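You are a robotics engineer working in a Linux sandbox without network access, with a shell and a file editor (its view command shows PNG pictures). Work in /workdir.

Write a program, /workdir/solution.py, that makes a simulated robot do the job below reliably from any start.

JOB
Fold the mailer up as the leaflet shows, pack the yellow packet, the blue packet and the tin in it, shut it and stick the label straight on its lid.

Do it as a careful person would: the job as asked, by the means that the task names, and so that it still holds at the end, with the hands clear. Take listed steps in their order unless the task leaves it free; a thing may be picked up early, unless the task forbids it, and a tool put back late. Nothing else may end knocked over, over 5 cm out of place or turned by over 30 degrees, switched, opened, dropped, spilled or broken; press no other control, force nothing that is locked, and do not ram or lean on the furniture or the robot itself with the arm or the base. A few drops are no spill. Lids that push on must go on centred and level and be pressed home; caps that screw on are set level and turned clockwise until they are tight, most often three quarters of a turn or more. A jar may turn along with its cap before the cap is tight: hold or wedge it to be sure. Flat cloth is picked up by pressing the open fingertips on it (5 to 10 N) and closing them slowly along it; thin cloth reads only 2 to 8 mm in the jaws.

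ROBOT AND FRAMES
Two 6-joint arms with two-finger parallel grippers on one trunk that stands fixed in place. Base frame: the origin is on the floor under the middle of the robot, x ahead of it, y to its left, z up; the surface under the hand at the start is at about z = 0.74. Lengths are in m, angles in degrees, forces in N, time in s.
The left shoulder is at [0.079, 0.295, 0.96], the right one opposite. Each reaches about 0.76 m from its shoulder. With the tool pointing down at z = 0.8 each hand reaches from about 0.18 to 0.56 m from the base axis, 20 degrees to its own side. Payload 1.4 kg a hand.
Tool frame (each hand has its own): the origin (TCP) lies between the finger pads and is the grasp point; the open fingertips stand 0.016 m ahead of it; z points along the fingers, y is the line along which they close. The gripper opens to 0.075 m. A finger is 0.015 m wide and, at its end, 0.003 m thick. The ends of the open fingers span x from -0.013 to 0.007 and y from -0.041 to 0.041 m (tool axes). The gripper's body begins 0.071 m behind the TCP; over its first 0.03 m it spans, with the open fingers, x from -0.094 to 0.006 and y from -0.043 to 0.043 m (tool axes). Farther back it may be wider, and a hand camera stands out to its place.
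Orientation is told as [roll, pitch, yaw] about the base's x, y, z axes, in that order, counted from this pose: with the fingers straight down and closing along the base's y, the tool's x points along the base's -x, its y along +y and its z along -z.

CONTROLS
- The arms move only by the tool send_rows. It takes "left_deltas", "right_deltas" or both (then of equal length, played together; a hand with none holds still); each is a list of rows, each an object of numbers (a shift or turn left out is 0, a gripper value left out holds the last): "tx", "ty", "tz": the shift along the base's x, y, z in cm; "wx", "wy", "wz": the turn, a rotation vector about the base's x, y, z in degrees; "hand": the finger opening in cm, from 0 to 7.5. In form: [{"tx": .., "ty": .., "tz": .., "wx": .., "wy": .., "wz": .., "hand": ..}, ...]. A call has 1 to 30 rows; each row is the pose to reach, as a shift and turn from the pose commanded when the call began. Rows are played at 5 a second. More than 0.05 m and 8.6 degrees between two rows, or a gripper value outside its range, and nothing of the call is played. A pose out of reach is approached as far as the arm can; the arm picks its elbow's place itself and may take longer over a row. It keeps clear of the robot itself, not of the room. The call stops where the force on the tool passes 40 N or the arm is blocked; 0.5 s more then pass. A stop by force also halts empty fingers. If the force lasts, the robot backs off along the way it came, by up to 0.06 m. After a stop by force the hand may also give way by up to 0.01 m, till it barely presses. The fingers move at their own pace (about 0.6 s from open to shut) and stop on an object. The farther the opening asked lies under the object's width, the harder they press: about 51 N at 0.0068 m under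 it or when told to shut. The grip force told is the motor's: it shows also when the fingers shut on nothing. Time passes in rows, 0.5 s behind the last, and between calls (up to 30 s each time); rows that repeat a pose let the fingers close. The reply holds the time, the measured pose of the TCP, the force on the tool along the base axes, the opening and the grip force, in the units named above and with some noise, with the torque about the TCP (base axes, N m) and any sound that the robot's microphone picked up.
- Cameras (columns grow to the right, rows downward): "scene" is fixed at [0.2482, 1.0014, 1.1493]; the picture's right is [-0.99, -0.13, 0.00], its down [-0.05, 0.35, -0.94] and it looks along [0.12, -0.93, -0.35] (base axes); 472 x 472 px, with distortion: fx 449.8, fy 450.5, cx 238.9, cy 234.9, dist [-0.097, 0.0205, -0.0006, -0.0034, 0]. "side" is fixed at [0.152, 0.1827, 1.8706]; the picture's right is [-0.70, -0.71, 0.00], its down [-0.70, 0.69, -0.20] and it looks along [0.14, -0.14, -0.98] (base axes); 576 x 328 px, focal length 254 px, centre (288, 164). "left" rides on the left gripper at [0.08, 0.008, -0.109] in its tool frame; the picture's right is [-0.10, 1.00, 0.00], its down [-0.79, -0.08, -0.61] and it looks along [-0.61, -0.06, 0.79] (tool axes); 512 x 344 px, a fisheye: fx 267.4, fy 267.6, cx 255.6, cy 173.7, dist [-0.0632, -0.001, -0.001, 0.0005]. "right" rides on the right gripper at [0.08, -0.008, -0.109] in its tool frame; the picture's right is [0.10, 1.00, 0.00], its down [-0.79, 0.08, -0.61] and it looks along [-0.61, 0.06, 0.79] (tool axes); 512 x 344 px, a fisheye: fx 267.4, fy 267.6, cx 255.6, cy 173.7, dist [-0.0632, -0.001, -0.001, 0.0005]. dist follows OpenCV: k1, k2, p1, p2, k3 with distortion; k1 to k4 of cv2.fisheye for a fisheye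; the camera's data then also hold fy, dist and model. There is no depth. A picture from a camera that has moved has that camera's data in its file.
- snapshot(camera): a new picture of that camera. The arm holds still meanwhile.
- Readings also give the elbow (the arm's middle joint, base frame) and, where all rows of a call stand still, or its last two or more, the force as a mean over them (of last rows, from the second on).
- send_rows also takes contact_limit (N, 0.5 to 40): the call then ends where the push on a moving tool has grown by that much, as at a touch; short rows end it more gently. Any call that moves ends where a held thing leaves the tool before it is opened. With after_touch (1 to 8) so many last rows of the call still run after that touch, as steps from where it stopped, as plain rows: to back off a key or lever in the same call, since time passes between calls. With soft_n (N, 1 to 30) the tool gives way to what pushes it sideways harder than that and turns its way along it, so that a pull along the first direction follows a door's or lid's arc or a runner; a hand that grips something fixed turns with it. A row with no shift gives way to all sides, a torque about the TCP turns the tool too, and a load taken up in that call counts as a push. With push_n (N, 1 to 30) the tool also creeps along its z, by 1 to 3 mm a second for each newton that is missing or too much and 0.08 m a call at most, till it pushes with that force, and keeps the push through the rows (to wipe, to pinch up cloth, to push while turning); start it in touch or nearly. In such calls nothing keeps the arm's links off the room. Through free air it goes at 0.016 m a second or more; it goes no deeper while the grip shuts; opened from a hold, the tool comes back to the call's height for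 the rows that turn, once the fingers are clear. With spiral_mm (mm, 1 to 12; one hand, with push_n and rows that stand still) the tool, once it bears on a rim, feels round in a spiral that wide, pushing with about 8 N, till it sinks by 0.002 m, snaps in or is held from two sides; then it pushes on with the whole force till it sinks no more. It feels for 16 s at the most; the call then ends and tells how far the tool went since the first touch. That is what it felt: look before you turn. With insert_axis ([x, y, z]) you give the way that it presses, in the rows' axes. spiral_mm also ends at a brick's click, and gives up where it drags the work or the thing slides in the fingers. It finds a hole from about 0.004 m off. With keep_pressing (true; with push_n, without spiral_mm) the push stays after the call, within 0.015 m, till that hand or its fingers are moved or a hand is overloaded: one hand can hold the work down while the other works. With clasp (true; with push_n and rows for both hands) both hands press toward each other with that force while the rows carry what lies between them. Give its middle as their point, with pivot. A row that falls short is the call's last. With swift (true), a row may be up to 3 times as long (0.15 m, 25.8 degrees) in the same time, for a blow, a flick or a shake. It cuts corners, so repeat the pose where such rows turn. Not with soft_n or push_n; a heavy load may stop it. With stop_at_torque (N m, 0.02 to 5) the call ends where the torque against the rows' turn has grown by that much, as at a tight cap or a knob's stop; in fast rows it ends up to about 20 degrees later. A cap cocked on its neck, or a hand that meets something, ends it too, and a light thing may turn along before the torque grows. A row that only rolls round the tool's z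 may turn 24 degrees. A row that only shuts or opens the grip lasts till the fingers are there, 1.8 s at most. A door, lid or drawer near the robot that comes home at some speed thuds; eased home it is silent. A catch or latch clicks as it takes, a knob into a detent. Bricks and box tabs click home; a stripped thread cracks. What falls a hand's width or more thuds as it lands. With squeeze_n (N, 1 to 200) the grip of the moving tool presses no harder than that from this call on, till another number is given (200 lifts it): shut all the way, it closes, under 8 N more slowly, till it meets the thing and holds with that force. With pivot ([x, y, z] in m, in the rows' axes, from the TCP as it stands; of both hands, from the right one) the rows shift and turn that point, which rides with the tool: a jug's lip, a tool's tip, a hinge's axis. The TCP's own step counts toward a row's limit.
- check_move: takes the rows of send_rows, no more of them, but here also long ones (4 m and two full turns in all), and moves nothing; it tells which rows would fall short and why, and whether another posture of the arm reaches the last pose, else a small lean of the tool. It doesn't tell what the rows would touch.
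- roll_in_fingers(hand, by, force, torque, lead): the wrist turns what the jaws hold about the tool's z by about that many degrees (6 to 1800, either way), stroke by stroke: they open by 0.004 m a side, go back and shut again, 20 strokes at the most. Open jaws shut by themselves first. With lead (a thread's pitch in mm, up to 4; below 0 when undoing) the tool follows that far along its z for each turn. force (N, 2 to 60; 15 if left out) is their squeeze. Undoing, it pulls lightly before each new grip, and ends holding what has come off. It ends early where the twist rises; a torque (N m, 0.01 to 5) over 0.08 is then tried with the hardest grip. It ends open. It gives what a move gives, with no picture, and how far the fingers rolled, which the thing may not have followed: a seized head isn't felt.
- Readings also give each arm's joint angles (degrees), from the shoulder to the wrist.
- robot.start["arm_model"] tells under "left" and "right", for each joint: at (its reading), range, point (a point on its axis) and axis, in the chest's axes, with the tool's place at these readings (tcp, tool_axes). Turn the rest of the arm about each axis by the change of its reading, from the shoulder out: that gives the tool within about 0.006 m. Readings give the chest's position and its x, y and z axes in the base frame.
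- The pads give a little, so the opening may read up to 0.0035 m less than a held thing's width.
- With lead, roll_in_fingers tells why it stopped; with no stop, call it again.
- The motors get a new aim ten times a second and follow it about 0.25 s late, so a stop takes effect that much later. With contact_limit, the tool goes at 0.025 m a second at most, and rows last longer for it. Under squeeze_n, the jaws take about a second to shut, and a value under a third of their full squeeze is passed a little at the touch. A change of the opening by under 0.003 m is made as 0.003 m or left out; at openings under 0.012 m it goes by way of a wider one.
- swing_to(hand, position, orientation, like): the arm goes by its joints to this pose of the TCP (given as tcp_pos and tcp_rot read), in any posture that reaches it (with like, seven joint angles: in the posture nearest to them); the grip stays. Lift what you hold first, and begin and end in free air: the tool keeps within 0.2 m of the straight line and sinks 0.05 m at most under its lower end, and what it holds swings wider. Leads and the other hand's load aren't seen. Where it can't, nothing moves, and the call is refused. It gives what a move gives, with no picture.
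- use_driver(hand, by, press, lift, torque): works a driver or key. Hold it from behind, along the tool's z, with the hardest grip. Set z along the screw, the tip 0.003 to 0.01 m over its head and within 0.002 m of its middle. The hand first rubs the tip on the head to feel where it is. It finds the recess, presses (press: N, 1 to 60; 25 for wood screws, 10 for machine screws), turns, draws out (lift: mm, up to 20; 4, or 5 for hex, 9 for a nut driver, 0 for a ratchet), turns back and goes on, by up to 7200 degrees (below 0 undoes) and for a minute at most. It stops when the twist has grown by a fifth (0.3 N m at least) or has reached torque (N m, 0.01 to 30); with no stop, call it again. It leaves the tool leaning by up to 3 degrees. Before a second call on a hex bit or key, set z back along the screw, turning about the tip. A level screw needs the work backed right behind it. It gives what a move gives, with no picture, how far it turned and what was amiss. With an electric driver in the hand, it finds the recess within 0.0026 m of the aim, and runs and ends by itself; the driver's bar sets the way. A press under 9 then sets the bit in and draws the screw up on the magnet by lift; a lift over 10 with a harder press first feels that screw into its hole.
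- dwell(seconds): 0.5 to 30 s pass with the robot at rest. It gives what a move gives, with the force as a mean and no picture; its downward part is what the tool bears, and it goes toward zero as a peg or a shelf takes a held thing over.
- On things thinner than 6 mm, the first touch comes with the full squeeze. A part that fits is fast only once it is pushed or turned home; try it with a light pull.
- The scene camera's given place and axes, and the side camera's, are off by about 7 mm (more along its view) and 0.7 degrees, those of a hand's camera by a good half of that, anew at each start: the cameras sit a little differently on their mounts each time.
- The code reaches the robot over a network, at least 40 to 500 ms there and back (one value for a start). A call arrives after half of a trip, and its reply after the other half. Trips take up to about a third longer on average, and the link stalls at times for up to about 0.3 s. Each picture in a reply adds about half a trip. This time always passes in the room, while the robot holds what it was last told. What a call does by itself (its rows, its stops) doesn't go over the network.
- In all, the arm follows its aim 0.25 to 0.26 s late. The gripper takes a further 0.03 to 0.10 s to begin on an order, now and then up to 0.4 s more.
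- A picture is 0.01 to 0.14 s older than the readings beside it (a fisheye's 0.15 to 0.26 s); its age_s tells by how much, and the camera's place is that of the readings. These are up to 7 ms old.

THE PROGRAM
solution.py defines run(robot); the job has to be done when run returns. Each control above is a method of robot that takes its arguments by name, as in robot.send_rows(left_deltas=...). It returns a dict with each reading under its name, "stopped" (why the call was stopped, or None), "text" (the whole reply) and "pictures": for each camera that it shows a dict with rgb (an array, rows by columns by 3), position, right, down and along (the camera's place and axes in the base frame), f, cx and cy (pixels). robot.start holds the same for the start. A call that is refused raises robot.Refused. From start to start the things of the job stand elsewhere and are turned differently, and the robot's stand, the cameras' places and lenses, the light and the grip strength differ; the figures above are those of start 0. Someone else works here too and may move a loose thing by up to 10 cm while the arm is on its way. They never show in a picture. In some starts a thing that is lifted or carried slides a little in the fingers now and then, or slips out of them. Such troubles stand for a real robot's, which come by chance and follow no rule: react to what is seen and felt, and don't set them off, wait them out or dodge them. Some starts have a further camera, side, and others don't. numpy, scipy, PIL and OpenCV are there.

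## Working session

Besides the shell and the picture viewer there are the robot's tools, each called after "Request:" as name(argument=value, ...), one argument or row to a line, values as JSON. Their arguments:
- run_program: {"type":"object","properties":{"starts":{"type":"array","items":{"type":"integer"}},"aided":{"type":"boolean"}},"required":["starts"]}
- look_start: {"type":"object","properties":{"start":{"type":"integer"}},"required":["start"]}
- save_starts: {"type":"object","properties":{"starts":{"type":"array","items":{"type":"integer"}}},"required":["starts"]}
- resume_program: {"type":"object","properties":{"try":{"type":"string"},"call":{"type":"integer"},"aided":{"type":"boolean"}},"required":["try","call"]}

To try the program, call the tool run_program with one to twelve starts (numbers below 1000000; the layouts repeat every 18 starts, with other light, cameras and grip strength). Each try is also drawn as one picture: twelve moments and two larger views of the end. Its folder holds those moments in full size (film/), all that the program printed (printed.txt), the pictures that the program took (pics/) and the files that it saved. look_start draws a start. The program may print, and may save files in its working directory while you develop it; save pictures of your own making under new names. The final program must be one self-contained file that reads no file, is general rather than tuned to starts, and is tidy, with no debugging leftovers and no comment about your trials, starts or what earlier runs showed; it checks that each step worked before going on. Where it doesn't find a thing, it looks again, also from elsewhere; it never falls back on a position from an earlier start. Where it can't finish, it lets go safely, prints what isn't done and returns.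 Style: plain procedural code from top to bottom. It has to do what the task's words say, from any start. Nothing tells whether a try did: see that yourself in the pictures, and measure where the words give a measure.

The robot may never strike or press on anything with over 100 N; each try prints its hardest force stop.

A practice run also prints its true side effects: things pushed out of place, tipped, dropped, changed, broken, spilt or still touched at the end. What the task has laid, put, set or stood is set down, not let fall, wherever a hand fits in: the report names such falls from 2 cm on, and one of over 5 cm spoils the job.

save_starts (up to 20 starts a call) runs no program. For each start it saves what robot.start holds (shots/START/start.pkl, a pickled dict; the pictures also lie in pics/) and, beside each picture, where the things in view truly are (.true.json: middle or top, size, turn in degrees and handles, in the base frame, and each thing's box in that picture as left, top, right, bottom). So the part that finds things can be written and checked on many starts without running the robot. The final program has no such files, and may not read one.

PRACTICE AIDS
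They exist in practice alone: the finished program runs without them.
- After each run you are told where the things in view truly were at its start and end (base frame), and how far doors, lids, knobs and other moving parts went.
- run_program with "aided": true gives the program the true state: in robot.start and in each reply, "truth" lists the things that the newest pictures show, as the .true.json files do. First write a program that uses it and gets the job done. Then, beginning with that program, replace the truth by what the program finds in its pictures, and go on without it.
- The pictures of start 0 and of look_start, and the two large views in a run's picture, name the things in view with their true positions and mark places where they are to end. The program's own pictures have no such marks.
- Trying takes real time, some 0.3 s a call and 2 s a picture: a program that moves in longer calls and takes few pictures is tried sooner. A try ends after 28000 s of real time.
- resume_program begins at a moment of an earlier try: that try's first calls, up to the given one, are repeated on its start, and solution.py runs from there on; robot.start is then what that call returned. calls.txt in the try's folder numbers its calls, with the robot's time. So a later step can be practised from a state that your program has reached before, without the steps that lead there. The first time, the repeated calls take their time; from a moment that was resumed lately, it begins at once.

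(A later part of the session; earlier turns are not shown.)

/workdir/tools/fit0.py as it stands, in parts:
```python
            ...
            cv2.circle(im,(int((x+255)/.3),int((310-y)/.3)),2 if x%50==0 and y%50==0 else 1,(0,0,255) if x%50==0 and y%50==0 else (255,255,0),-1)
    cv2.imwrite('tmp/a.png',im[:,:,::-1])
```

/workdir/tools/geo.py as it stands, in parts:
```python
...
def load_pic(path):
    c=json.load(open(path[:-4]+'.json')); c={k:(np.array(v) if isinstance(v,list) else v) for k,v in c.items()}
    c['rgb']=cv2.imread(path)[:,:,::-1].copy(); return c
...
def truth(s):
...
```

```bash
cd /workdir
mkdir -p src; cat > src/a_base.py <<'E'
"""Fold a roll-end mailer, pack it, shut it and label it with two arms."""
import cv2
import numpy as np
from scipy.ndimage import map_coordinates
from scipy.optimize import least_squares
from scipy.spatial.transform import Rotation

HANDS = ("left", "right")
SIDE = {"left": -1, "right": 1}
OTHER = {"left": "right", "right": "left"}
TABLE = 0.74
UP = np.array([0.0, 0.0, 1.0])
OPEN = 0.075
S = {}  # everything that the program knows about the robot and the scene


class Failed(Exception):
    """A step could not be done."""


# ---------------------------------------------------------------- geometry

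def sind(a):
    return np.sin(np.radians(a))


def cosd(a):
    return np.cos(np.radians(a))


def wrap(a):
    return (a + 180) % 360 - 180


def unit(v):
    v = np.asarray(v, float)
    return v / np.linalg.norm(v)


def cross(a, b):
    return np.array([a[1] * b[2] - a[2] * b[1], a[2] * b[0] - a[0] * b[2], a[0] * b[1] - a[1] * b[0]])


def rot(v):
    return cv2.Rodrigues(np.asarray(v, float))[0]


def rotvec(R):
    return Rotation.from_matrix(R).as_rotvec()


def turn(axis, degrees):
    return rot(np.asarray(axis, float) * np.radians(degrees))


def pose(R=np.eye(3), p=(0, 0, 0)):
    T = np.eye(4)
    T[:3, :3], T[:3, 3] = R, p
    return T


def inv(T):
    return pose(T[:3, :3].T, -T[:3, :3].T @ T[:3, 3])


def apply(T, P):
    return np.asarray(P, float) @ T[:3, :3].T + T[:3, 3]


def nudge(x):
    return pose(rot(x[:3]), x[3:6])


def shifted(T, d):
    return pose(T[:3, :3], T[:3, 3] + d)


def on_table(x, y, yaw):
    return pose(turn(UP, yaw), (x, y, TABLE))


def flat(T):
    return np.array([T[0, 3], T[1, 3], np.degrees(np.arctan2(T[1, 0], T[0, 0]))])


def axes(z, x):
    """The rotation whose third axis is z and whose first lies nearest to x."""
    z = unit(z)
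    x = unit(np.asarray(x, float) - z * (np.asarray(x, float) @ z))
    return np.stack([x, cross(z, x), z], 1)


def between(A, B, s):
    return pose(rot(rotvec(B[:3, :3] @ A[:3, :3].T) * s) @ A[:3, :3], A[:3, 3] + (B[:3, 3] - A[:3, 3]) * s)


def gap(A, B):
    """Distance (m) and angle (degrees) between two poses."""
    c = (np.trace(B[:3, :3] @ A[:3, :3].T) - 1) / 2
    return np.linalg.norm(B[:3, 3] - A[:3, 3]), np.degrees(np.arccos(np.clip(c, -1, 1)))


# ---------------------------------------------------------------- arm kinematics

LIMITS = np.radians([[-148, 173], [-88, 118], [2, 175], [-88, 88], [2, 178], [-118, 118]])
UPPER, FORE, WRIST, BEND = 0.264, 0.2522, 0.074, np.radians(-13.76)
TCP = np.array([0.044, 0, 0.1663])


def shoulder(hand):
    return np.array([0.06, -0.3 * SIDE[hand], 0.96])


def chain(hand, q):
    """Shoulder, elbow, wrist and hand joint, the axis of the last but one joint, and the tool's pose."""
    sg = SIDE[hand]
    out = np.array([np.cos(q[0]), sg * np.sin(q[0]), 0])
    lean = np.array([q[1], q[1] + q[2] + BEND, q[1] + q[2] + q[3], q[1] + q[2] + q[3] - np.pi / 2])
    d = np.outer(np.sin(lean), out) + np.outer(np.cos(lean), UP)
    points = shoulder(hand) + np.cumsum([0.02 * out, UPPER * d[0], FORE * d[1], WRIST * d[2]], 0)
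    R = rot(-sg * d[3] * (q[4] - np.pi / 2)) @ np.stack([-d[3], cross(UP, out), d[2]], 1) @ rot(UP * sg * q[5])
    return points, d[3], pose(R, points[3] + R @ TCP)


def fk(hand, q):
    return chain(hand, q)[2]


def ik(hand, T):
    """Joint angles for a tool pose, and the degrees left to the nearest limit."""
    sg, R = SIDE[hand], T[:3, :3]
    w = T[:3, 3] - R @ TCP - shoulder(hand)
    heading = np.arctan2(w[1], w[0])
    out = np.array([np.cos(heading), np.sin(heading), 0])
    left = cross(UP, out)
    lean = np.arctan2(R[:, 2] @ out, R[2, 2]) % (2 * np.pi)
    u = np.sin(lean) * out + np.cos(lean) * UP
    a = np.sin(lean) * UP - np.cos(lean) * out
    swing = np.arctan2(R[:, 2] @ left, R[:, 2] @ u)
    roll = np.arctan2(R[:, 0] @ (np.cos(swing) * left - np.sin(swing) * u), -R[:, 0] @ a)
    w = w - WRIST * u - 0.02 * out
    c = (w @ w - UPPER ** 2 - FORE ** 2) / (2 * UPPER * FORE)
    knee = np.arccos(np.clip(c, -1, 1))
    first = np.arctan2(w @ out, w[2]) - np.arctan2(FORE * np.sin(knee), UPPER + FORE * np.cos(knee))
    q = np.array([sg * heading, first, knee - BEND, lean - first - knee + BEND, np.pi / 2 - sg * swing, sg * roll])
    stretch = knee - 0.3 if c < 1 else 0.7 - c
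    return q, np.degrees(min((q - LIMITS[:, 0]).min(), (LIMITS[:, 1] - q).min(), stretch))


# ---------------------------------------------------------------- moving

LAG = np.radians([0.2, 0.33, 0.25, 0.25, 0.28, 0.18])  # by which friction keeps each joint behind its aim


def read_pose(hand):
    reply = S["reply"]
    R = Rotation.from_euler("xyz", reply[hand + "_tcp_rot"], degrees=True).as_matrix()
    return pose(R @ np.diag([-1.0, 1, -1]), reply[hand + "_tcp_pos"])


def true_pose(hand, T=None):
    """The tool's pose with the calibrated joint offsets taken into account."""
    return fk(hand, ik(hand, read_pose(hand) if T is None else T)[0] + S["offset"][hand])


def spare(hand, T):
    q, margin = ik(hand, T)
    q = q - S["offset"][hand]
    return min(margin + 3, np.degrees(min((q - LIMITS[:, 0]).min(), (LIMITS[:, 1] - q).min())))


def force(hand):
    return np.array(S["reply"].get(hand + "_mean force", S["reply"][hand + "_ft_force"]))


def width(hand):
    return S["reply"][hand + "_grip_width"]


def start_up(robot):
    S.clear()
    S.update(robot=robot, reply=robot.start, white={})
    S["offset"] = {h: np.zeros(6) for h in HANDS}
    S["mount"] = {h: np.zeros(6) for h in HANDS}
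    S["slack"] = {h: np.zeros(6) for h in HANDS}
    S["sent"] = {h: read_pose(h) for h in HANDS}
    S["aim"] = dict(S["sent"])
    for name, picture in robot.start["pictures"].items():
        S["white"][name] = white_point(picture["rgb"])


def send(commands, grips, options):
    """Play commanded poses as rows. False if the robot stopped or fell short."""
    calls = {}
    for hand, poses in commands.items():
        base, rows = S["sent"][hand], []
        for T in poses:
            values = [*((T[:3, 3] - base[:3, 3]) * 100), *np.degrees(rotvec(T[:3, :3] @ base[:3, :3].T))]
            rows.append(dict(zip(("tx", "ty", "tz", "wx", "wy", "wz"), map(float, values))))
            if hand in grips:
                rows[-1]["hand"] = float(np.clip(grips[hand] * 100, 0, 7.5))
        calls[hand + "_deltas"] = rows
    reply = S["reply"] = S["robot"].send_rows(**calls, **options)
    done = True
    for hand, poses in commands.items():
        S["sent"][hand] = poses[-1]
        if reply["stopped"] or any(key.startswith(hand + " hand out of reach") for key in reply):
            print("#DBG stop", hand, reply["stopped"], [v for k, v in reply.items() if "out of reach" in k])
            S["sent"][hand], S["aim"][hand], done = read_pose(hand), true_pose(hand), False
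    return done


def move(paths, grips=None, step=0.035, twist=7.0, rest=2, **options):
    """Lead the hands through their lists of true tool poses, side by side, by `step` m a row at most."""
    rows = {hand: [S["aim"][hand]] for hand in paths}
    for i in range(max(map(len, paths.values()))):
        legs = {hand: (rows[hand][-1], path[min(i, len(path) - 1)]) for hand, path in paths.items()}
        count = max(max(d / step, a / twist) for d, a in (gap(*leg) for leg in legs.values()))
        count = max(1, int(np.ceil(count - 1e-3)))
        for hand, leg in legs.items():
            rows[hand] += [between(*leg, (j + 1) / count) for j in range(count)]
    commands = {}
    for hand, poses in rows.items():
        before, commands[hand] = ik(hand, poses[0])[0], []
        for T in poses[1:]:
            q = ik(hand, T)[0]
            if spare(hand, T) < 0:
                print("#DBG limit", hand, np.round(np.degrees(q)))
            S["slack"][hand] = np.clip(S["slack"][hand] + (q - before) / (0.5 * LAG), -1, 1)
            commands[hand].append(fk(hand, q - S["offset"][hand] + LAG * S["slack"][hand]))
            before = q
        commands[hand] += commands[hand][-1:] * rest
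        S["aim"][hand] = poses[-1]
    for i in range(0, len(commands[hand]), 30):
        if not send({h: c[i:i + 30] for h, c in commands.items()}, grips or {}, options):
            return False
    return True


def go(hand, path, grip=None, **options):
    path = path if isinstance(path, list) else [path]
    return move({hand: path}, None if grip is None else {hand: grip}, **options)


def joint_path(hand, A, B):
    """Poses on the way from A to B when all joints turn evenly."""
    a, b = ik(hand, A)[0], ik(hand, B)[0]
    count = int(np.degrees(abs(b - a).max()) / 5) + 1
    return [fk(hand, a + (b - a) * (i + 1) / count) for i in range(count)]


# ---------------------------------------------------------------- cameras

def nominal_mount(hand):
    sg = SIDE[hand]
    return pose(axes((-0.609, 0.0597 * sg, 0.791), (0.0975 * sg, 0.9952, 0)), (0.08, -0.008 * sg, -0.1093))


def white_point(rgb):
    pixels = rgb[::3, ::3].reshape(-1, 3).astype(float) + 1
    tint = pixels / pixels.mean(1, keepdims=True)
    grey = (np.ptp(tint, axis=1) < 0.25) & (pixels.mean(1) > 70)
    return np.median(tint[grey], 0) if grey.sum() > 100 else np.ones(3)


def view_of(name, picture):
    """A picture with its colours balanced and its camera's best known pose."""
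    view = dict(picture, name=name)
    view["pose"] = pose(axes(picture["along"], picture["right"]), picture["position"])
    if name in HANDS:
        view["joints"] = ik(name, view["pose"] @ inv(nominal_mount(name)))[0]
        view["pose"] = camera_pose(name, view["joints"], S["offset"][name], S["mount"][name])
    colour = cv2.GaussianBlur(picture["rgb"].astype(np.float32), (0, 0), 0.7) / S["white"][name].astype(np.float32)
    view["light"] = colour.mean(2)
    view["tint"] = colour / (view["light"][..., None] + 6)
    red, green, blue = view["tint"].transpose(2, 0, 1)
    view["pink"] = red - green - 2.5 * np.maximum(green - blue - 0.08, 0)
    return view


def camera_pose(hand, q, offset, mount):
    return fk(hand, q + offset) @ nominal_mount(hand) @ nudge(mount)


def look(name):
    return view_of(name, S["robot"].snapshot(camera=name)["pictures"][name])


def project(view, P, T=None):
    """Pixels of base-frame points; T stands in for the camera's pose."""
    T = view["pose"] if T is None else T
    x, y, z = np.moveaxis((np.asarray(P) - T[:3, 3]) @ T[:3, :3], -1, 0)
    if view.get("model") == "fisheye":
        r = np.hypot(x, y) + 1e-12
        t = np.minimum(np.arctan2(r, z), 1.7)
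        scale = t * np.polyval([*view["dist"][::-1], 1], t * t) / r
        u, v = x * scale, y * scale
    else:
        u, v = np.clip(x / np.maximum(z, 1e-6), -1.5, 1.5), np.clip(y / np.maximum(z, 1e-6), -1.5, 1.5)
        if "dist" in view:
            k1, k2, p1, p2, k3 = view["dist"]
            r2 = u * u + v * v
            scale = np.polyval([k3, k2, k1, 1], r2)
            u, v = u * scale + 2 * p1 * u * v + p2 * (r2 + 2 * u * u), v * scale + p1 * (r2 + 2 * v * v) + 2 * p2 * u * v
    return np.stack([view["f"] * u + view["cx"], view.get("fy", view["f"]) * v + view["cy"]], -1)


def sample(image, pixels, outside=0.0):
    return map_coordinates(image, [pixels[..., 1], pixels[..., 0]], order=1, cval=outside)
E
cat > src/b_blank.py <<'E'


# ---------------------------------------------------------------- the flat blank

CARD = 0.0027
HALF_OUTLINE = [
    (10, -126), (87.3, -126), (87.3, -124), (113, -123), (137.5, -108), (137.5, -55.5), (164, -55.5), (164, -52),
    (170.5, -51), (241.5, -48), (241.5, -37), (244, -36), (244, -19), (241.5, -18), (241.5, 18), (244, 19), (244, 36),
    (241.5, 37), (241.5, 48), (170.5, 51), (164, 52), (164, 55.5), (137.5, 55.5), (137.5, 108), (113, 123), (87.3, 124),
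    (82, 128), (95, 133), (110, 141), (125, 153), (138, 166), (143.5, 175), (143.5, 202), (80, 224), (79.3, 231),
    (75, 232), (75, 278), (72, 287), (65, 294.5), (55, 297.5)]
OUTLINE = np.array(HALF_OUTLINE + [(-x, y) for x, y in HALF_OUTLINE[::-1]]) / 1000
CELL = 0.005
GRID = np.stack(np.meshgrid(np.arange(-0.15, 1.05, CELL), np.arange(-0.75, 0.8, CELL), [TABLE], indexing="ij"), -1)[:, :, 0]


def along_edges(polygon, spacing):
    """Points along an anticlockwise polygon, with the direction of the edge at each."""
    points, directions = [], []
    for a, b in zip(polygon, np.roll(polygon, -1, 0)):
        count = int(np.linalg.norm(b - a) / spacing)
        points += [a + (b - a) * (i + 0.5) / count for i in range(count)]
        directions += [unit(b - a)] * count
    return np.array(points), np.array(directions)


def pink_evidence(view):
    """The table from above: +1 where it shows pink, -1 where it shows something else, 0 where it is hidden."""
    pixels = project(view, GRID)
    seen = sample(view["light"], pixels) > 0.5 * np.percentile(view["light"], 70)
    return (np.clip((sample(view["pink"], pixels) - 0.17) * 12, -1, 1) * seen).astype(np.float32)


def search_blank(views):
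    """The blank's rough pose, and the share of it that the pictures show pink."""
    evidence = np.clip(sum(map(pink_evidence, views)), -1, 1)
    half, best = 66, (-np.inf, None)
    for yaw in range(0, 360, 4):
        shape = np.zeros((2 * half + 1,) * 2, np.float32)
        corners = OUTLINE @ turn(UP, yaw)[:2, :2].T / CELL + half
        cv2.fillPoly(shape, [np.round(corners[:, ::-1] * 16).astype(np.int32)], 1, shift=4)
        rim = cv2.dilate(shape, np.ones((9, 9))) - shape
        scores = cv2.matchTemplate(evidence, shape - 0.7 * rim, cv2.TM_CCORR)
        i, j = np.unravel_index(scores.argmax(), scores.shape)
        if scores[i, j] > best[0]:
            share = (shape * (evidence[i:i + 2 * half + 1, j:j + 2 * half + 1] > 0)).sum() / shape.sum()
            best = (scores[i, j], on_table(*GRID[i + half, j + half, :2], yaw), share)
    return best[1:]


def pink_edges(view, pixels, normals, reach):
    """How far along each normal the picture turns from pink to plain, and whether it does."""
    steps = np.arange(-reach - 3, reach + 3.1, 0.5)
    probe = pixels[:, None] + normals[:, None] * steps[:, None]
    pink, light = sample(view["pink"], probe, np.nan), sample(view["light"], probe)
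    drop = np.nan_to_num(pink[:, 4:-8] - pink[:, 8:-4])
    drop *= (light[:, 12:] > 0.7 * light[:, :-12]) & (pink[:, :-12] > 0.2) & (pink[:, 12:] < 0.17) & (light[:, :-12] > 35)
    rows, j = np.arange(len(drop)), np.clip(drop.argmax(1), 1, drop.shape[1] - 2)
    before, peak, after = drop[rows, j - 1], drop[rows, j], drop[rows, j + 1]
    fine = np.clip(0.5 * (before - after) / np.minimum(before - 2 * peak + after, -1e-6), -1, 1)
    return steps[6:-6][j] + 0.5 * fine, peak > 0.08


def image_normals(view, points, tangents, outward, T=None):
    pixels = project(view, points, T)
    t = project(view, points + tangents * 1e-3, T) - pixels
    normals = t[:, ::-1] * [1, -1] / (np.linalg.norm(t, axis=1, keepdims=True) + 1e-9)
    flip = ((project(view, points + outward * 1e-3, T) - pixels) * normals).sum(1) < 0
    normals[flip] *= -1
    return pixels, normals


def fit_blank(view, blank):
    """The camera's pose in the blank's frame from the outline, with its weight matrix; None if it does not fit."""
    points, tangents = along_edges(OUTLINE, 0.004)
    keep = (abs(points[:, 0]) > 0.011) | (points[:, 1] > 0)
    points = np.c_[points, np.full(len(points), CARD / 2)][keep]
    tangents = np.c_[tangents, np.zeros(len(tangents))][keep]
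    T = inv(blank) @ view["pose"]
    for reach in (24, 16, 10, 6, 4, 3):
        pixels, normals = image_normals(view, points, tangents, np.cross(tangents, UP), T)
        offsets, good = pink_edges(view, pixels, normals, reach)
        if good.sum() < 100:
            return None
        target = (pixels + normals * offsets[:, None])[good]

        def misfit(x):
            errors = ((project(view, points[good], T @ nudge(x)) - target) * normals[good]).sum(1)
            return np.r_[errors, x[3:] * 50]

        fit = least_squares(misfit, np.zeros(6), loss="soft_l1", f_scale=reach / 6, x_scale=0.01, max_nfev=8)
        T = T @ nudge(fit.x)
    if np.median(abs(fit.fun)) > 0.55:
        return None
    spread = np.linalg.inv(fit.jac.T @ fit.jac) * 1.0 ** 2 + np.diag([0.002] * 3 + [0.0006] * 3) ** 2
    return T, np.linalg.cholesky(np.linalg.inv(spread)).T


# ---------------------------------------------------------------- calibration of the arms on the blank

def solve_calibration(shots, blanks):
    """Joint offsets, camera mounts and the blank's poses that explain all shots; returns the last shot's misfit."""
    prior = np.tile(np.r_[np.radians([1.5, 1.5, 1.5, 3, 2, 3]), np.radians([0.4] * 3), [0.004] * 3], 2)

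    def misfit(x):
        errors = [x[:24] / prior]
        for hand, q, T, weight, index in shots:
            arm = x[12 * HANDS.index(hand):][:12]
            D = inv(on_table(*x[24 + 3 * index:][:3]) @ T) @ camera_pose(hand, q, arm[:6], arm[6:])
            errors.append(weight @ np.r_[cv2.Rodrigues(D[:3, :3])[0].ravel(), D[:3, 3]])
        return np.concatenate(errors)

    start = np.concatenate([np.r_[S["offset"][h], S["mount"][h]] for h in HANDS] + [flat(b) for b in blanks])
    scale = np.r_[prior, [0.01, 0.01, 1] * len(blanks)]
    fit = least_squares(misfit, start, x_scale=scale, max_nfev=8)
    return fit.x, np.linalg.norm(fit.fun[-6:])


def keep_calibration(x, blanks):
    for i, hand in enumerate(HANDS):
        S["aim"][hand] = fk(hand, ik(hand, S["aim"][hand])[0] - S["offset"][hand] + x[12 * i:12 * i + 6])
        S["offset"][hand], S["mount"][hand] = x[12 * i:12 * i + 6], x[12 * i + 6:12 * i + 12]
    blanks[:] = [on_table(*b) for b in x[24:].reshape(-1, 3)]
    S["box"] = blanks[-1]


def parked(hand):
    return pose(axes((0.25, 0, -1), (-1, 0, 0)), (0.3, -0.42 * SIDE[hand], 0.98))


def calibration_poses(hand, count):
    """Varied, reachable poses in free air from which the hand's camera sees the blank."""
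    rng = np.random.default_rng(1)
    middle = apply(S["box"], (0, 0.05, 0))
    out = unit((middle - shoulder(hand)) * [1, 1, 0])
    found = []
    for _ in range(1500):
        z = turn(UP, rng.uniform(-100, 100)) @ out * np.tan(np.radians(rng.uniform(0, 50))) - UP
        R = axes(z, turn(UP, rng.uniform(-105, 105)) @ -out)
        sight = R @ unit((-0.4, 0, 0.9))
        if sight[2] > -0.6:
            continue
        camera = middle + sight * rng.uniform(0.22, 0.3) / sight[2] + np.r_[rng.uniform(-0.04, 0.04, 2), 0]
        T = pose(R, camera - R @ (0.08, 0, -0.109))
        q, margin = ik(hand, T)
        lowest = apply(T, [(0, 0.04, 0.016), (0, -0.04, 0.016), (-0.094, 0, -0.06), (0.1, 0, -0.11)])
        if margin > 12 and lowest[:, 2].min() > TABLE + 0.11 and 0.22 < lowest[:, 0].min() and lowest[:, 0].max() < 0.57:
            if (lowest[:, 1] * SIDE[hand]).max() < 0.2:
                found.append((q, T))
    if len(found) < count:
        raise Failed("no place to look at the blank from")
    joints = np.array([q for q, _ in found]) * [2, 1.5, 1, 1, 1, 0.7]
    chosen = [int(np.linalg.norm(joints - joints.mean(0), axis=1).argmin())]
    while len(chosen) < count:
        chosen.append(int(np.linalg.norm(joints[:, None] - joints[chosen], axis=2).min(1).argmax()))
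    order = chosen[:1]
    while len(order) < count:
        order.append(min(set(chosen) - set(order), key=lambda i: abs(joints[i] - joints[order[-1]]).max()))
    return [found[i][1] for i in order]


def glide(hand, T, grip=None):
    """Through free air, by the joints, never lower than the lower end."""
    floor = min(S["aim"][hand][2, 3], T[2, 3])
    path = [shifted(P, UP * max(0, floor - P[2, 3])) for P in joint_path(hand, S["aim"][hand], T)]
    return go(hand, path, grip, rest=4)


def calibrate():
    """Find the blank, and learn from pictures of it how far each arm's readings are off."""
    move({h: joint_path(h, S["aim"][h], parked(h)) for h in HANDS}, {h: OPEN for h in HANDS})
    S["box"], share = search_blank([look("scene"), look("left"), look("right")])
    if share < 0.4:
        S["box"] = on_table(0.42, 0, -90)
    shots, blanks = [], []
    for hand in HANDS:
        for T in calibration_poses(hand, 8):
            glide(hand, T)
            view = look(hand)
            guess = S["box"]
            fit = fit_blank(view, guess) if any(s[0] == hand for s in shots) else None
            if fit is None:
                guess = search_blank([view])[0]
                fit = fit_blank(view, guess)
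            if fit is None:
                print("#DBG no fit")
                continue
            blanks += [] if blanks else [guess]
            x, misfit = solve_calibration(shots + [(hand, view["joints"], *fit, len(blanks) - 1)], blanks)
            if misfit > 7:  # the blank has been moved
                blanks.append(on_table(*flat(view["pose"] @ inv(fit[0]))))
                x, misfit = solve_calibration(shots + [(hand, view["joints"], *fit, len(blanks) - 1)], blanks)
            shots.append((hand, view["joints"], *fit, len(blanks) - 1))
            keep_calibration(x, blanks)
            print("#DBG cal", hand, round(misfit, 1), len(blanks), np.round(np.degrees(S["offset"][hand]), 1), np.round(flat(S["box"]), 4))
        glide(hand, parked(hand))
        if sum(s[0] == hand for s in shots) < 5:
            raise Failed("the blank was not seen well enough")
E
cat > src/dbg.py <<'E'


import pickle
np.set_printoptions(precision=4, suppress=True, linewidth=200)
def angles(t=None):
    t=t or S['reply'].get('truth') or []
    m=[x for x in t if x['name']=='mailer']
    return ' '.join(f"{''.join(w[0] for w in x['name'].split()[1:]) if x['name']!='mailer lid' else 'lid'}={x['now']:.0f}" for x in t if abs(x.get('now',0))>0.5)+(f" | {m[0]['centre']} {m[0]['yaw']} t{m[0]['tilt']}" if m else '')
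def at(p,z,x,pt=(0,0,16)):
    R=axes(z,x); return S['box']@pose(R,(np.array(p,float)-R@pt)/1000)
def sh(h,tag='',pt=(0,0,16)):
    f=lambda T:apply(inv(S['box'])@T,np.array(pt)/1000)*1000
    print(tag,h[0],'t=%.0f'%S['reply']['clock'],np.round(f(true_pose(h)),1),'err',np.round(f(true_pose(h))-f(S['aim'][h]),1),'F',np.round(force(h)@S['box'][:3,:3],1),'w%.1f'%(width(h)*1000),angles())
def dump():
    print('STATE',repr({k:{h:np.round(S[k][h],6).tolist() for h in HANDS} for k in ('offset','mount','slack','sent','aim')}|{'box':np.round(S['box'],6).tolist()}))
E
cat > exp.py <<'E'
def run(robot):
    start_up(robot)
    calibrate()
    dump()
E
cat src/a_base.py src/b_blank.py src/dbg.py exp.py > solution.py; cat > tmp/t.py <<'E'
import sys,time; sys.path.insert(0,'/workdir'); sys.path.insert(0,'/workdir/tools')
from geo import truth
from solution import *
for s in range(18):
    st=pickle.load(open(f'shots/{s}/start.pkl','rb'))
    class R: start=st
    start_up(R); m=truth(s)['mailer']; t=time.time()
    V={c:view_of(c,p) for c,p in st['pictures'].items()}
    B,sh_=search_blank([V['scene'],V['left'],V['right']]); e=flat(B)-[*m['centre'][:2],m['yaw']]
    B2,s2=search_blank([V['right']]); f=fit_blank(V['right'],B2); S['box']=B
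    print(s,np.round(e[:2]*1000),wrap(e[2]).round(),round(sh_,2),round(s2,2),f is not None,[len(calibration_poses(h,8)) for h in HANDS],round(time.time()-t,1))
E
python3 tmp/t.py
```

```text
0 [10. -6.] 2.0 0.95 0.88 True [8, 8] 0.5
1 [-23. -51.] -1.0 0.86 0.84 True [8, 8] 0.5
2 [-20.   3.] 4.0 0.93 0.78 True [8, 8] 0.5
3 [-1. -1.] 0.0 0.96 0.85 True [8, 8] 0.5
4 [-12.  20.] -4.0 0.91 0.9 True [8, 8] 0.5
5 [ 3. -8.] 2.0 0.91 0.91 True [8, 8] 0.5
6 [  2. -15.] -0.0 0.94 0.91 True [8, 8] 0.5
7 [10. 23.] -3.0 0.93 0.88 True [8, 8] 0.5
8 [ 6. -7.] -2.0 0.95 0.76 True [8, 8] 0.5
9 [ 17. -17.] -1.0 0.96 0.85 True [8, 8] 0.5
10 [ 2. -3.] 1.0 0.95 0.88 True [8, 8] 0.5
11 [ -8. -12.] -1.0 0.91 0.87 True [8, 8] 0.5
12 [-4.  3.] -2.0 0.94 0.81 True [8, 8] 0.5
13 [-6.  4.] 2.0 0.95 0.92 True [8, 8] 0.5
14 [14. -2.] -1.0 0.8 0.71 True [8, 8] 0.5
15 [-6. -8.] 2.0 0.91 0.76 True [8, 8] 0.5
16 [ 4. 19.] -5.0 0.87 0.83 True [8, 8] 0.5
17 [-5. -5.] -2.0 0.96 0.72 True [8, 8] 0.5
```

Request:
run_program(
  starts=[15],
  aided=true,
)

```text
start 15: the program ran to its end; ended at 115 s after 42 calls; force stops 0; side effects: none; picture: runs/006_start15/film.png
truly, at the start (base frame, m): mailer middle [0.491, 0.023, 0.741], turned -130.0 degrees; packet middle [0.343, 0.178, 0.748], turned 168.0 degrees; mailer inside top [0.494, 0.021, 0.743], turned -130.0 degrees; packet middle [0.421, 0.365, 0.748], turned 127.0 degrees; tin middle [0.603, 0.302, 0.748], turned 10.0 degrees; label middle [0.566, -0.298, 0.815], turned -123.0 degrees; mailer front wall middle [0.422, 0.081, 0.741], turned to 0.0 degrees (shut 90.0, open 0.0); mailer left front ear middle [0.494, 0.166, 0.741], turned to -0.0 degrees (shut 90.0, open 0.0); mailer right front ear middle [0.351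, -0.005, 0.741], turned to -0.0 degrees (shut 90.0, open 0.0); mailer right inner wall middle [0.359, -0.135, 0.741], turned to 0.0 degrees (shut 90.0, open 0.0); mailer right wall top middle [0.384, -0.105, 0.741], turned to 0.0 degrees (shut 90.0, open 0.0); mailer right outer wall middle [0.41, -0.075, 0.741], turned to -0.0 degrees (shut 90.0, open 0.0); mailer left outer wall middle [0.573, 0.121, 0.741], turned to -0.0 degrees (shut 90.0, open 0.0); mailer left wall top middle [0.598, 0.152, 0.741], turned to 0.0 degrees (shut 90.0, open 0.0); mailer left inner wall middle [0.623, 0.182, 0.741], turned to 0.0 degrees (shut 90.0, open 0.0); mailer right back ear middle [0.488, -0.119, 0.741], turned to 0.0 degrees (shut 90.0, open 0.0)
truly, at the end (base frame, m): mailer middle [0.491, 0.023, 0.741], turned -130.0 degrees; packet middle [0.343, 0.178, 0.748], turned 168.0 degrees; mailer inside top [0.494, 0.021, 0.743], turned -130.0 degrees; packet middle [0.421, 0.365, 0.748], turned 127.0 degrees; tin middle [0.603, 0.302, 0.748], turned 10.0 degrees; label middle [0.566, -0.298, 0.815], turned -123.0 degrees; mailer right inner wall middle [0.359, -0.135, 0.741], turned to 0.0 degrees (shut 90.0, open 0.0); label feeder middle [0.598, -0.319, 0.777], turned -123.0 degrees; mailer right wall top middle [0.384, -0.105, 0.741], turned to 0.0 degrees (shut 90.0, open 0.0); mailer left front ear middle [0.494, 0.166, 0.741], turned to -0.0 degrees (shut 90.0, open 0.0); mailer right back ear middle [0.488, -0.119, 0.741], turned to 0.0 degrees (shut 90.0, open 0.0); mailer right lid wing middle [0.56, -0.173, 0.741], turned to 0.0 degrees (shut 90.0, open 0.0); mailer right outer wall middle [0.41, -0.075, 0.741], turned to -0.0 degrees (shut 90.0, open 0.0);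 mailer front wall middle [0.422, 0.081, 0.741], turned to 0.0 degrees (shut 90.0, open 0.0)
truly, parts that move: mailer front wall turns from 90 (shut) to 0 (open) degrees: 0 at the start, 0 to 0 on the way, 0 at the end; mailer left front ear turns from 90 (shut) to 0 (open) degrees: -0 at the start, -0 to -0 on the way, -0 at the end; mailer right front ear turns from 90 (shut) to 0 (open) degrees: -0 at the start, -0 to -0 on the way, -0 at the end; mailer right inner wall turns from 90 (shut) to 0 (open) degrees: 0 at the start, 0 to 0 on the way, 0 at the end; mailer right wall top turns from 90 (shut) to 0 (open) degrees: 0 at the start, 0 to 0 on the way, 0 at the end; mailer right outer wall turns from 90 (shut) to 0 (open) degrees: -0 at the start, -0 to -0 on the way, -0 at the end; mailer left outer wall turns from 90 (shut) to 0 (open) degrees: -0 at the start, -0 to -0 on the way, -0 at the end; mailer left wall top turns from 90 (shut) to 0 (open) degrees: 0 at the start, 0 to 0 on the way, 0 at the end
5 -1.5  0.4 -0.4] [   0.498     0.0228 -132.0543]
#DBG cal left 1.0 1 [ 0.   0.3 -0.6 -2.1  0.5  1.2] [   0.5022    0.0225 -130.2158]
#DBG cal left 2.4 1 [ 0.  -0.5  0.8 -2.8  0.5  1.4] [   0.4976    0.0239 -130.0516]
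#DBG cal left 1.5 1 [ 0.  -0.2  0.2 -2.4  0.6  1.5] [   0.5001    0.024  -129.8881]
#DBG cal left 1.7 1 [ 0.  -0.1  0.2 -2.4  0.5  1.4] [   0.4996    0.0237 -130.0357]
#DBG cal left 3.7 1 [-0.   0.1  0.  -2.5  0.4  1.3] [   0.5002    0.0223 -130.2155]
#DBG cal left 1.9 1 [ 0.   0.  -0.1 -2.4  0.5  1.4] [   0.501     0.0225 -130.0944]
#DBG cal left 2.3 1 [-0.   0.1 -0.2 -2.3  0.6  1.4] [   0.5017    0.0223 -130.0654]
#DBG cal right 0.1 1 [-0.5 -0.3 -0.2 -1.  -1.2 -0.3] [   0.5035    0.0252 -129.694 ]
#DBG cal right 0.4 1 [-1.4 -0.5  0.1 -1.1 -1.4 -0.6] [   0.5017    0.0224 -130.0512]
#DBG cal right 1.7 1 [-1.4 -0.8  1.1 -1.8 -1.4 -0.5] [   0.5009    0.021  -130.2138]
#DBG cal right 4.0 1 [-1.3 -0.1  0.6 -1.7 -1.5 -0.5] [   0.5009    0.0214 -130.225 ]
#DBG cal right 4.1 1 [-1.2  0.1  0.3 -1.7 -1.5 -0.6] [   0.502     0.0228 -130.0033]
#DBG cal right 3.1 1 [-1.2  0.   0.5 -1.8 -1.4 -0.5] [   0.5017    0.0221 -130.0518]
#DBG cal right 3.9 1 [-1.1 -0.1  0.4 -1.6 -1.4 -0.5] [   0.5017    0.022  -130.0604]
#DBG cal right 1.2 1 [-1.1  0.   0.3 -1.6 -1.4 -0.5] [   0.5018    0.0223 -130.0258]
STATE {'offset': {'left': [-0.000273, 0.001347, -0.003406, -0.040284, 0.009852, 0.024752], 'right': [-0.019288, 3.3e-05, 0.005179, -0.027902, -0.025073, -0.009069]}, 'mount': {'left': [-0.000955, 0.008255, 0.006599, -0.00149, 0.004412, 0.000167], 'right': [-0.002608, 0.001102, -0.000657, 0.0028, 0.001035, -0.004783]}, 'slack': {'left': [-1.0, -1.0, 1.0, -1.0, -1.0, -1.0], 'right': [-1.0, 1.0, -1.0, 1.0, 1.0, 1.0]}, 'sent': {'left': [[-0.975834, 0.025959, 0.216964, 0.291058], [0.020305, 0.999395, -0.028248, 0.415033], [-0.217566, -0.02316, -0.975771, 0.979359], [0.0, 0.0, 0.0, 1.0]], 'right': [[-0.978724, 0.002024, 0.205171, 0.294771], [-0.000331, 0.999934, -0.011443, -0.417835], [-0.20518, -0.011267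, -0.978659, 0.980857], [0.0, 0.0, 0.0, 1.0]]}, 'aim': {'left': [[-0.970133, -0.000625, 0.242573, 0.300001], [-0.000612, 1.0, 0.000128, 0.420074], [-0.242573, -2.4e-05, -0.970133, 0.980041], [0.0, 0.0, 0.0, 1.0]], 'right': [[-0.970143, -0.0, 0.242536, 0.3], [0.0, 1.0, -0.0, -0.42], [-0.242536, -0.0, -0.970143, 0.98], [0.0, 0.0, 0.0, 1.0]]}, 'box': [[-0.643132, 0.765755, 0.0, 0.501835], [-0.765755, -0.643132, 0.0, 0.022331], [0.0, 0.0, 1.0, 0.74], [0.0, 0.0, 0.0, 1.0]]}
```

```bash
cd /workdir; python3 - <<'E'
import sys; sys.path.insert(0,'tools')
from geo import *
ims=[]
for s in range(18):
    cam=load_pic(f'shots/{s}/pics/000_side.png')
    Y,X=np.meshgrid(np.arange(0.75,-0.7,-0.003),np.arange(1.0,0.1,-0.003))
    uv=project(cam,np.stack([X,Y,0*X+0.74],-1)).astype(np.float32)
    im=cv2.remap(cam['rgb'],uv[...,0],uv[...,1],cv2.INTER_CUBIC)
    for x in np.arange(0.2,1.0,0.1):
        for y in np.arange(-0.6,0.71,0.1): cv2.circle(im,(int((0.75-y)/.003),int((1-x)/.003)),1,(255,0,0) if abs(y)<.01 or abs(x-.5)<.01 else (255,255,0),-1)
    cv2.putText(im,str(s),(5,25),0,0.8,(0,255,255),2); ims.append(im)
ims+=[ims[0]*0]*2
cv2.imwrite('tmp/a.png',np.vstack([np.hstack(ims[i:i+4]) for i in range(0,20,4)])[:,:,::-1])
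E
```

```text
(no output)
```

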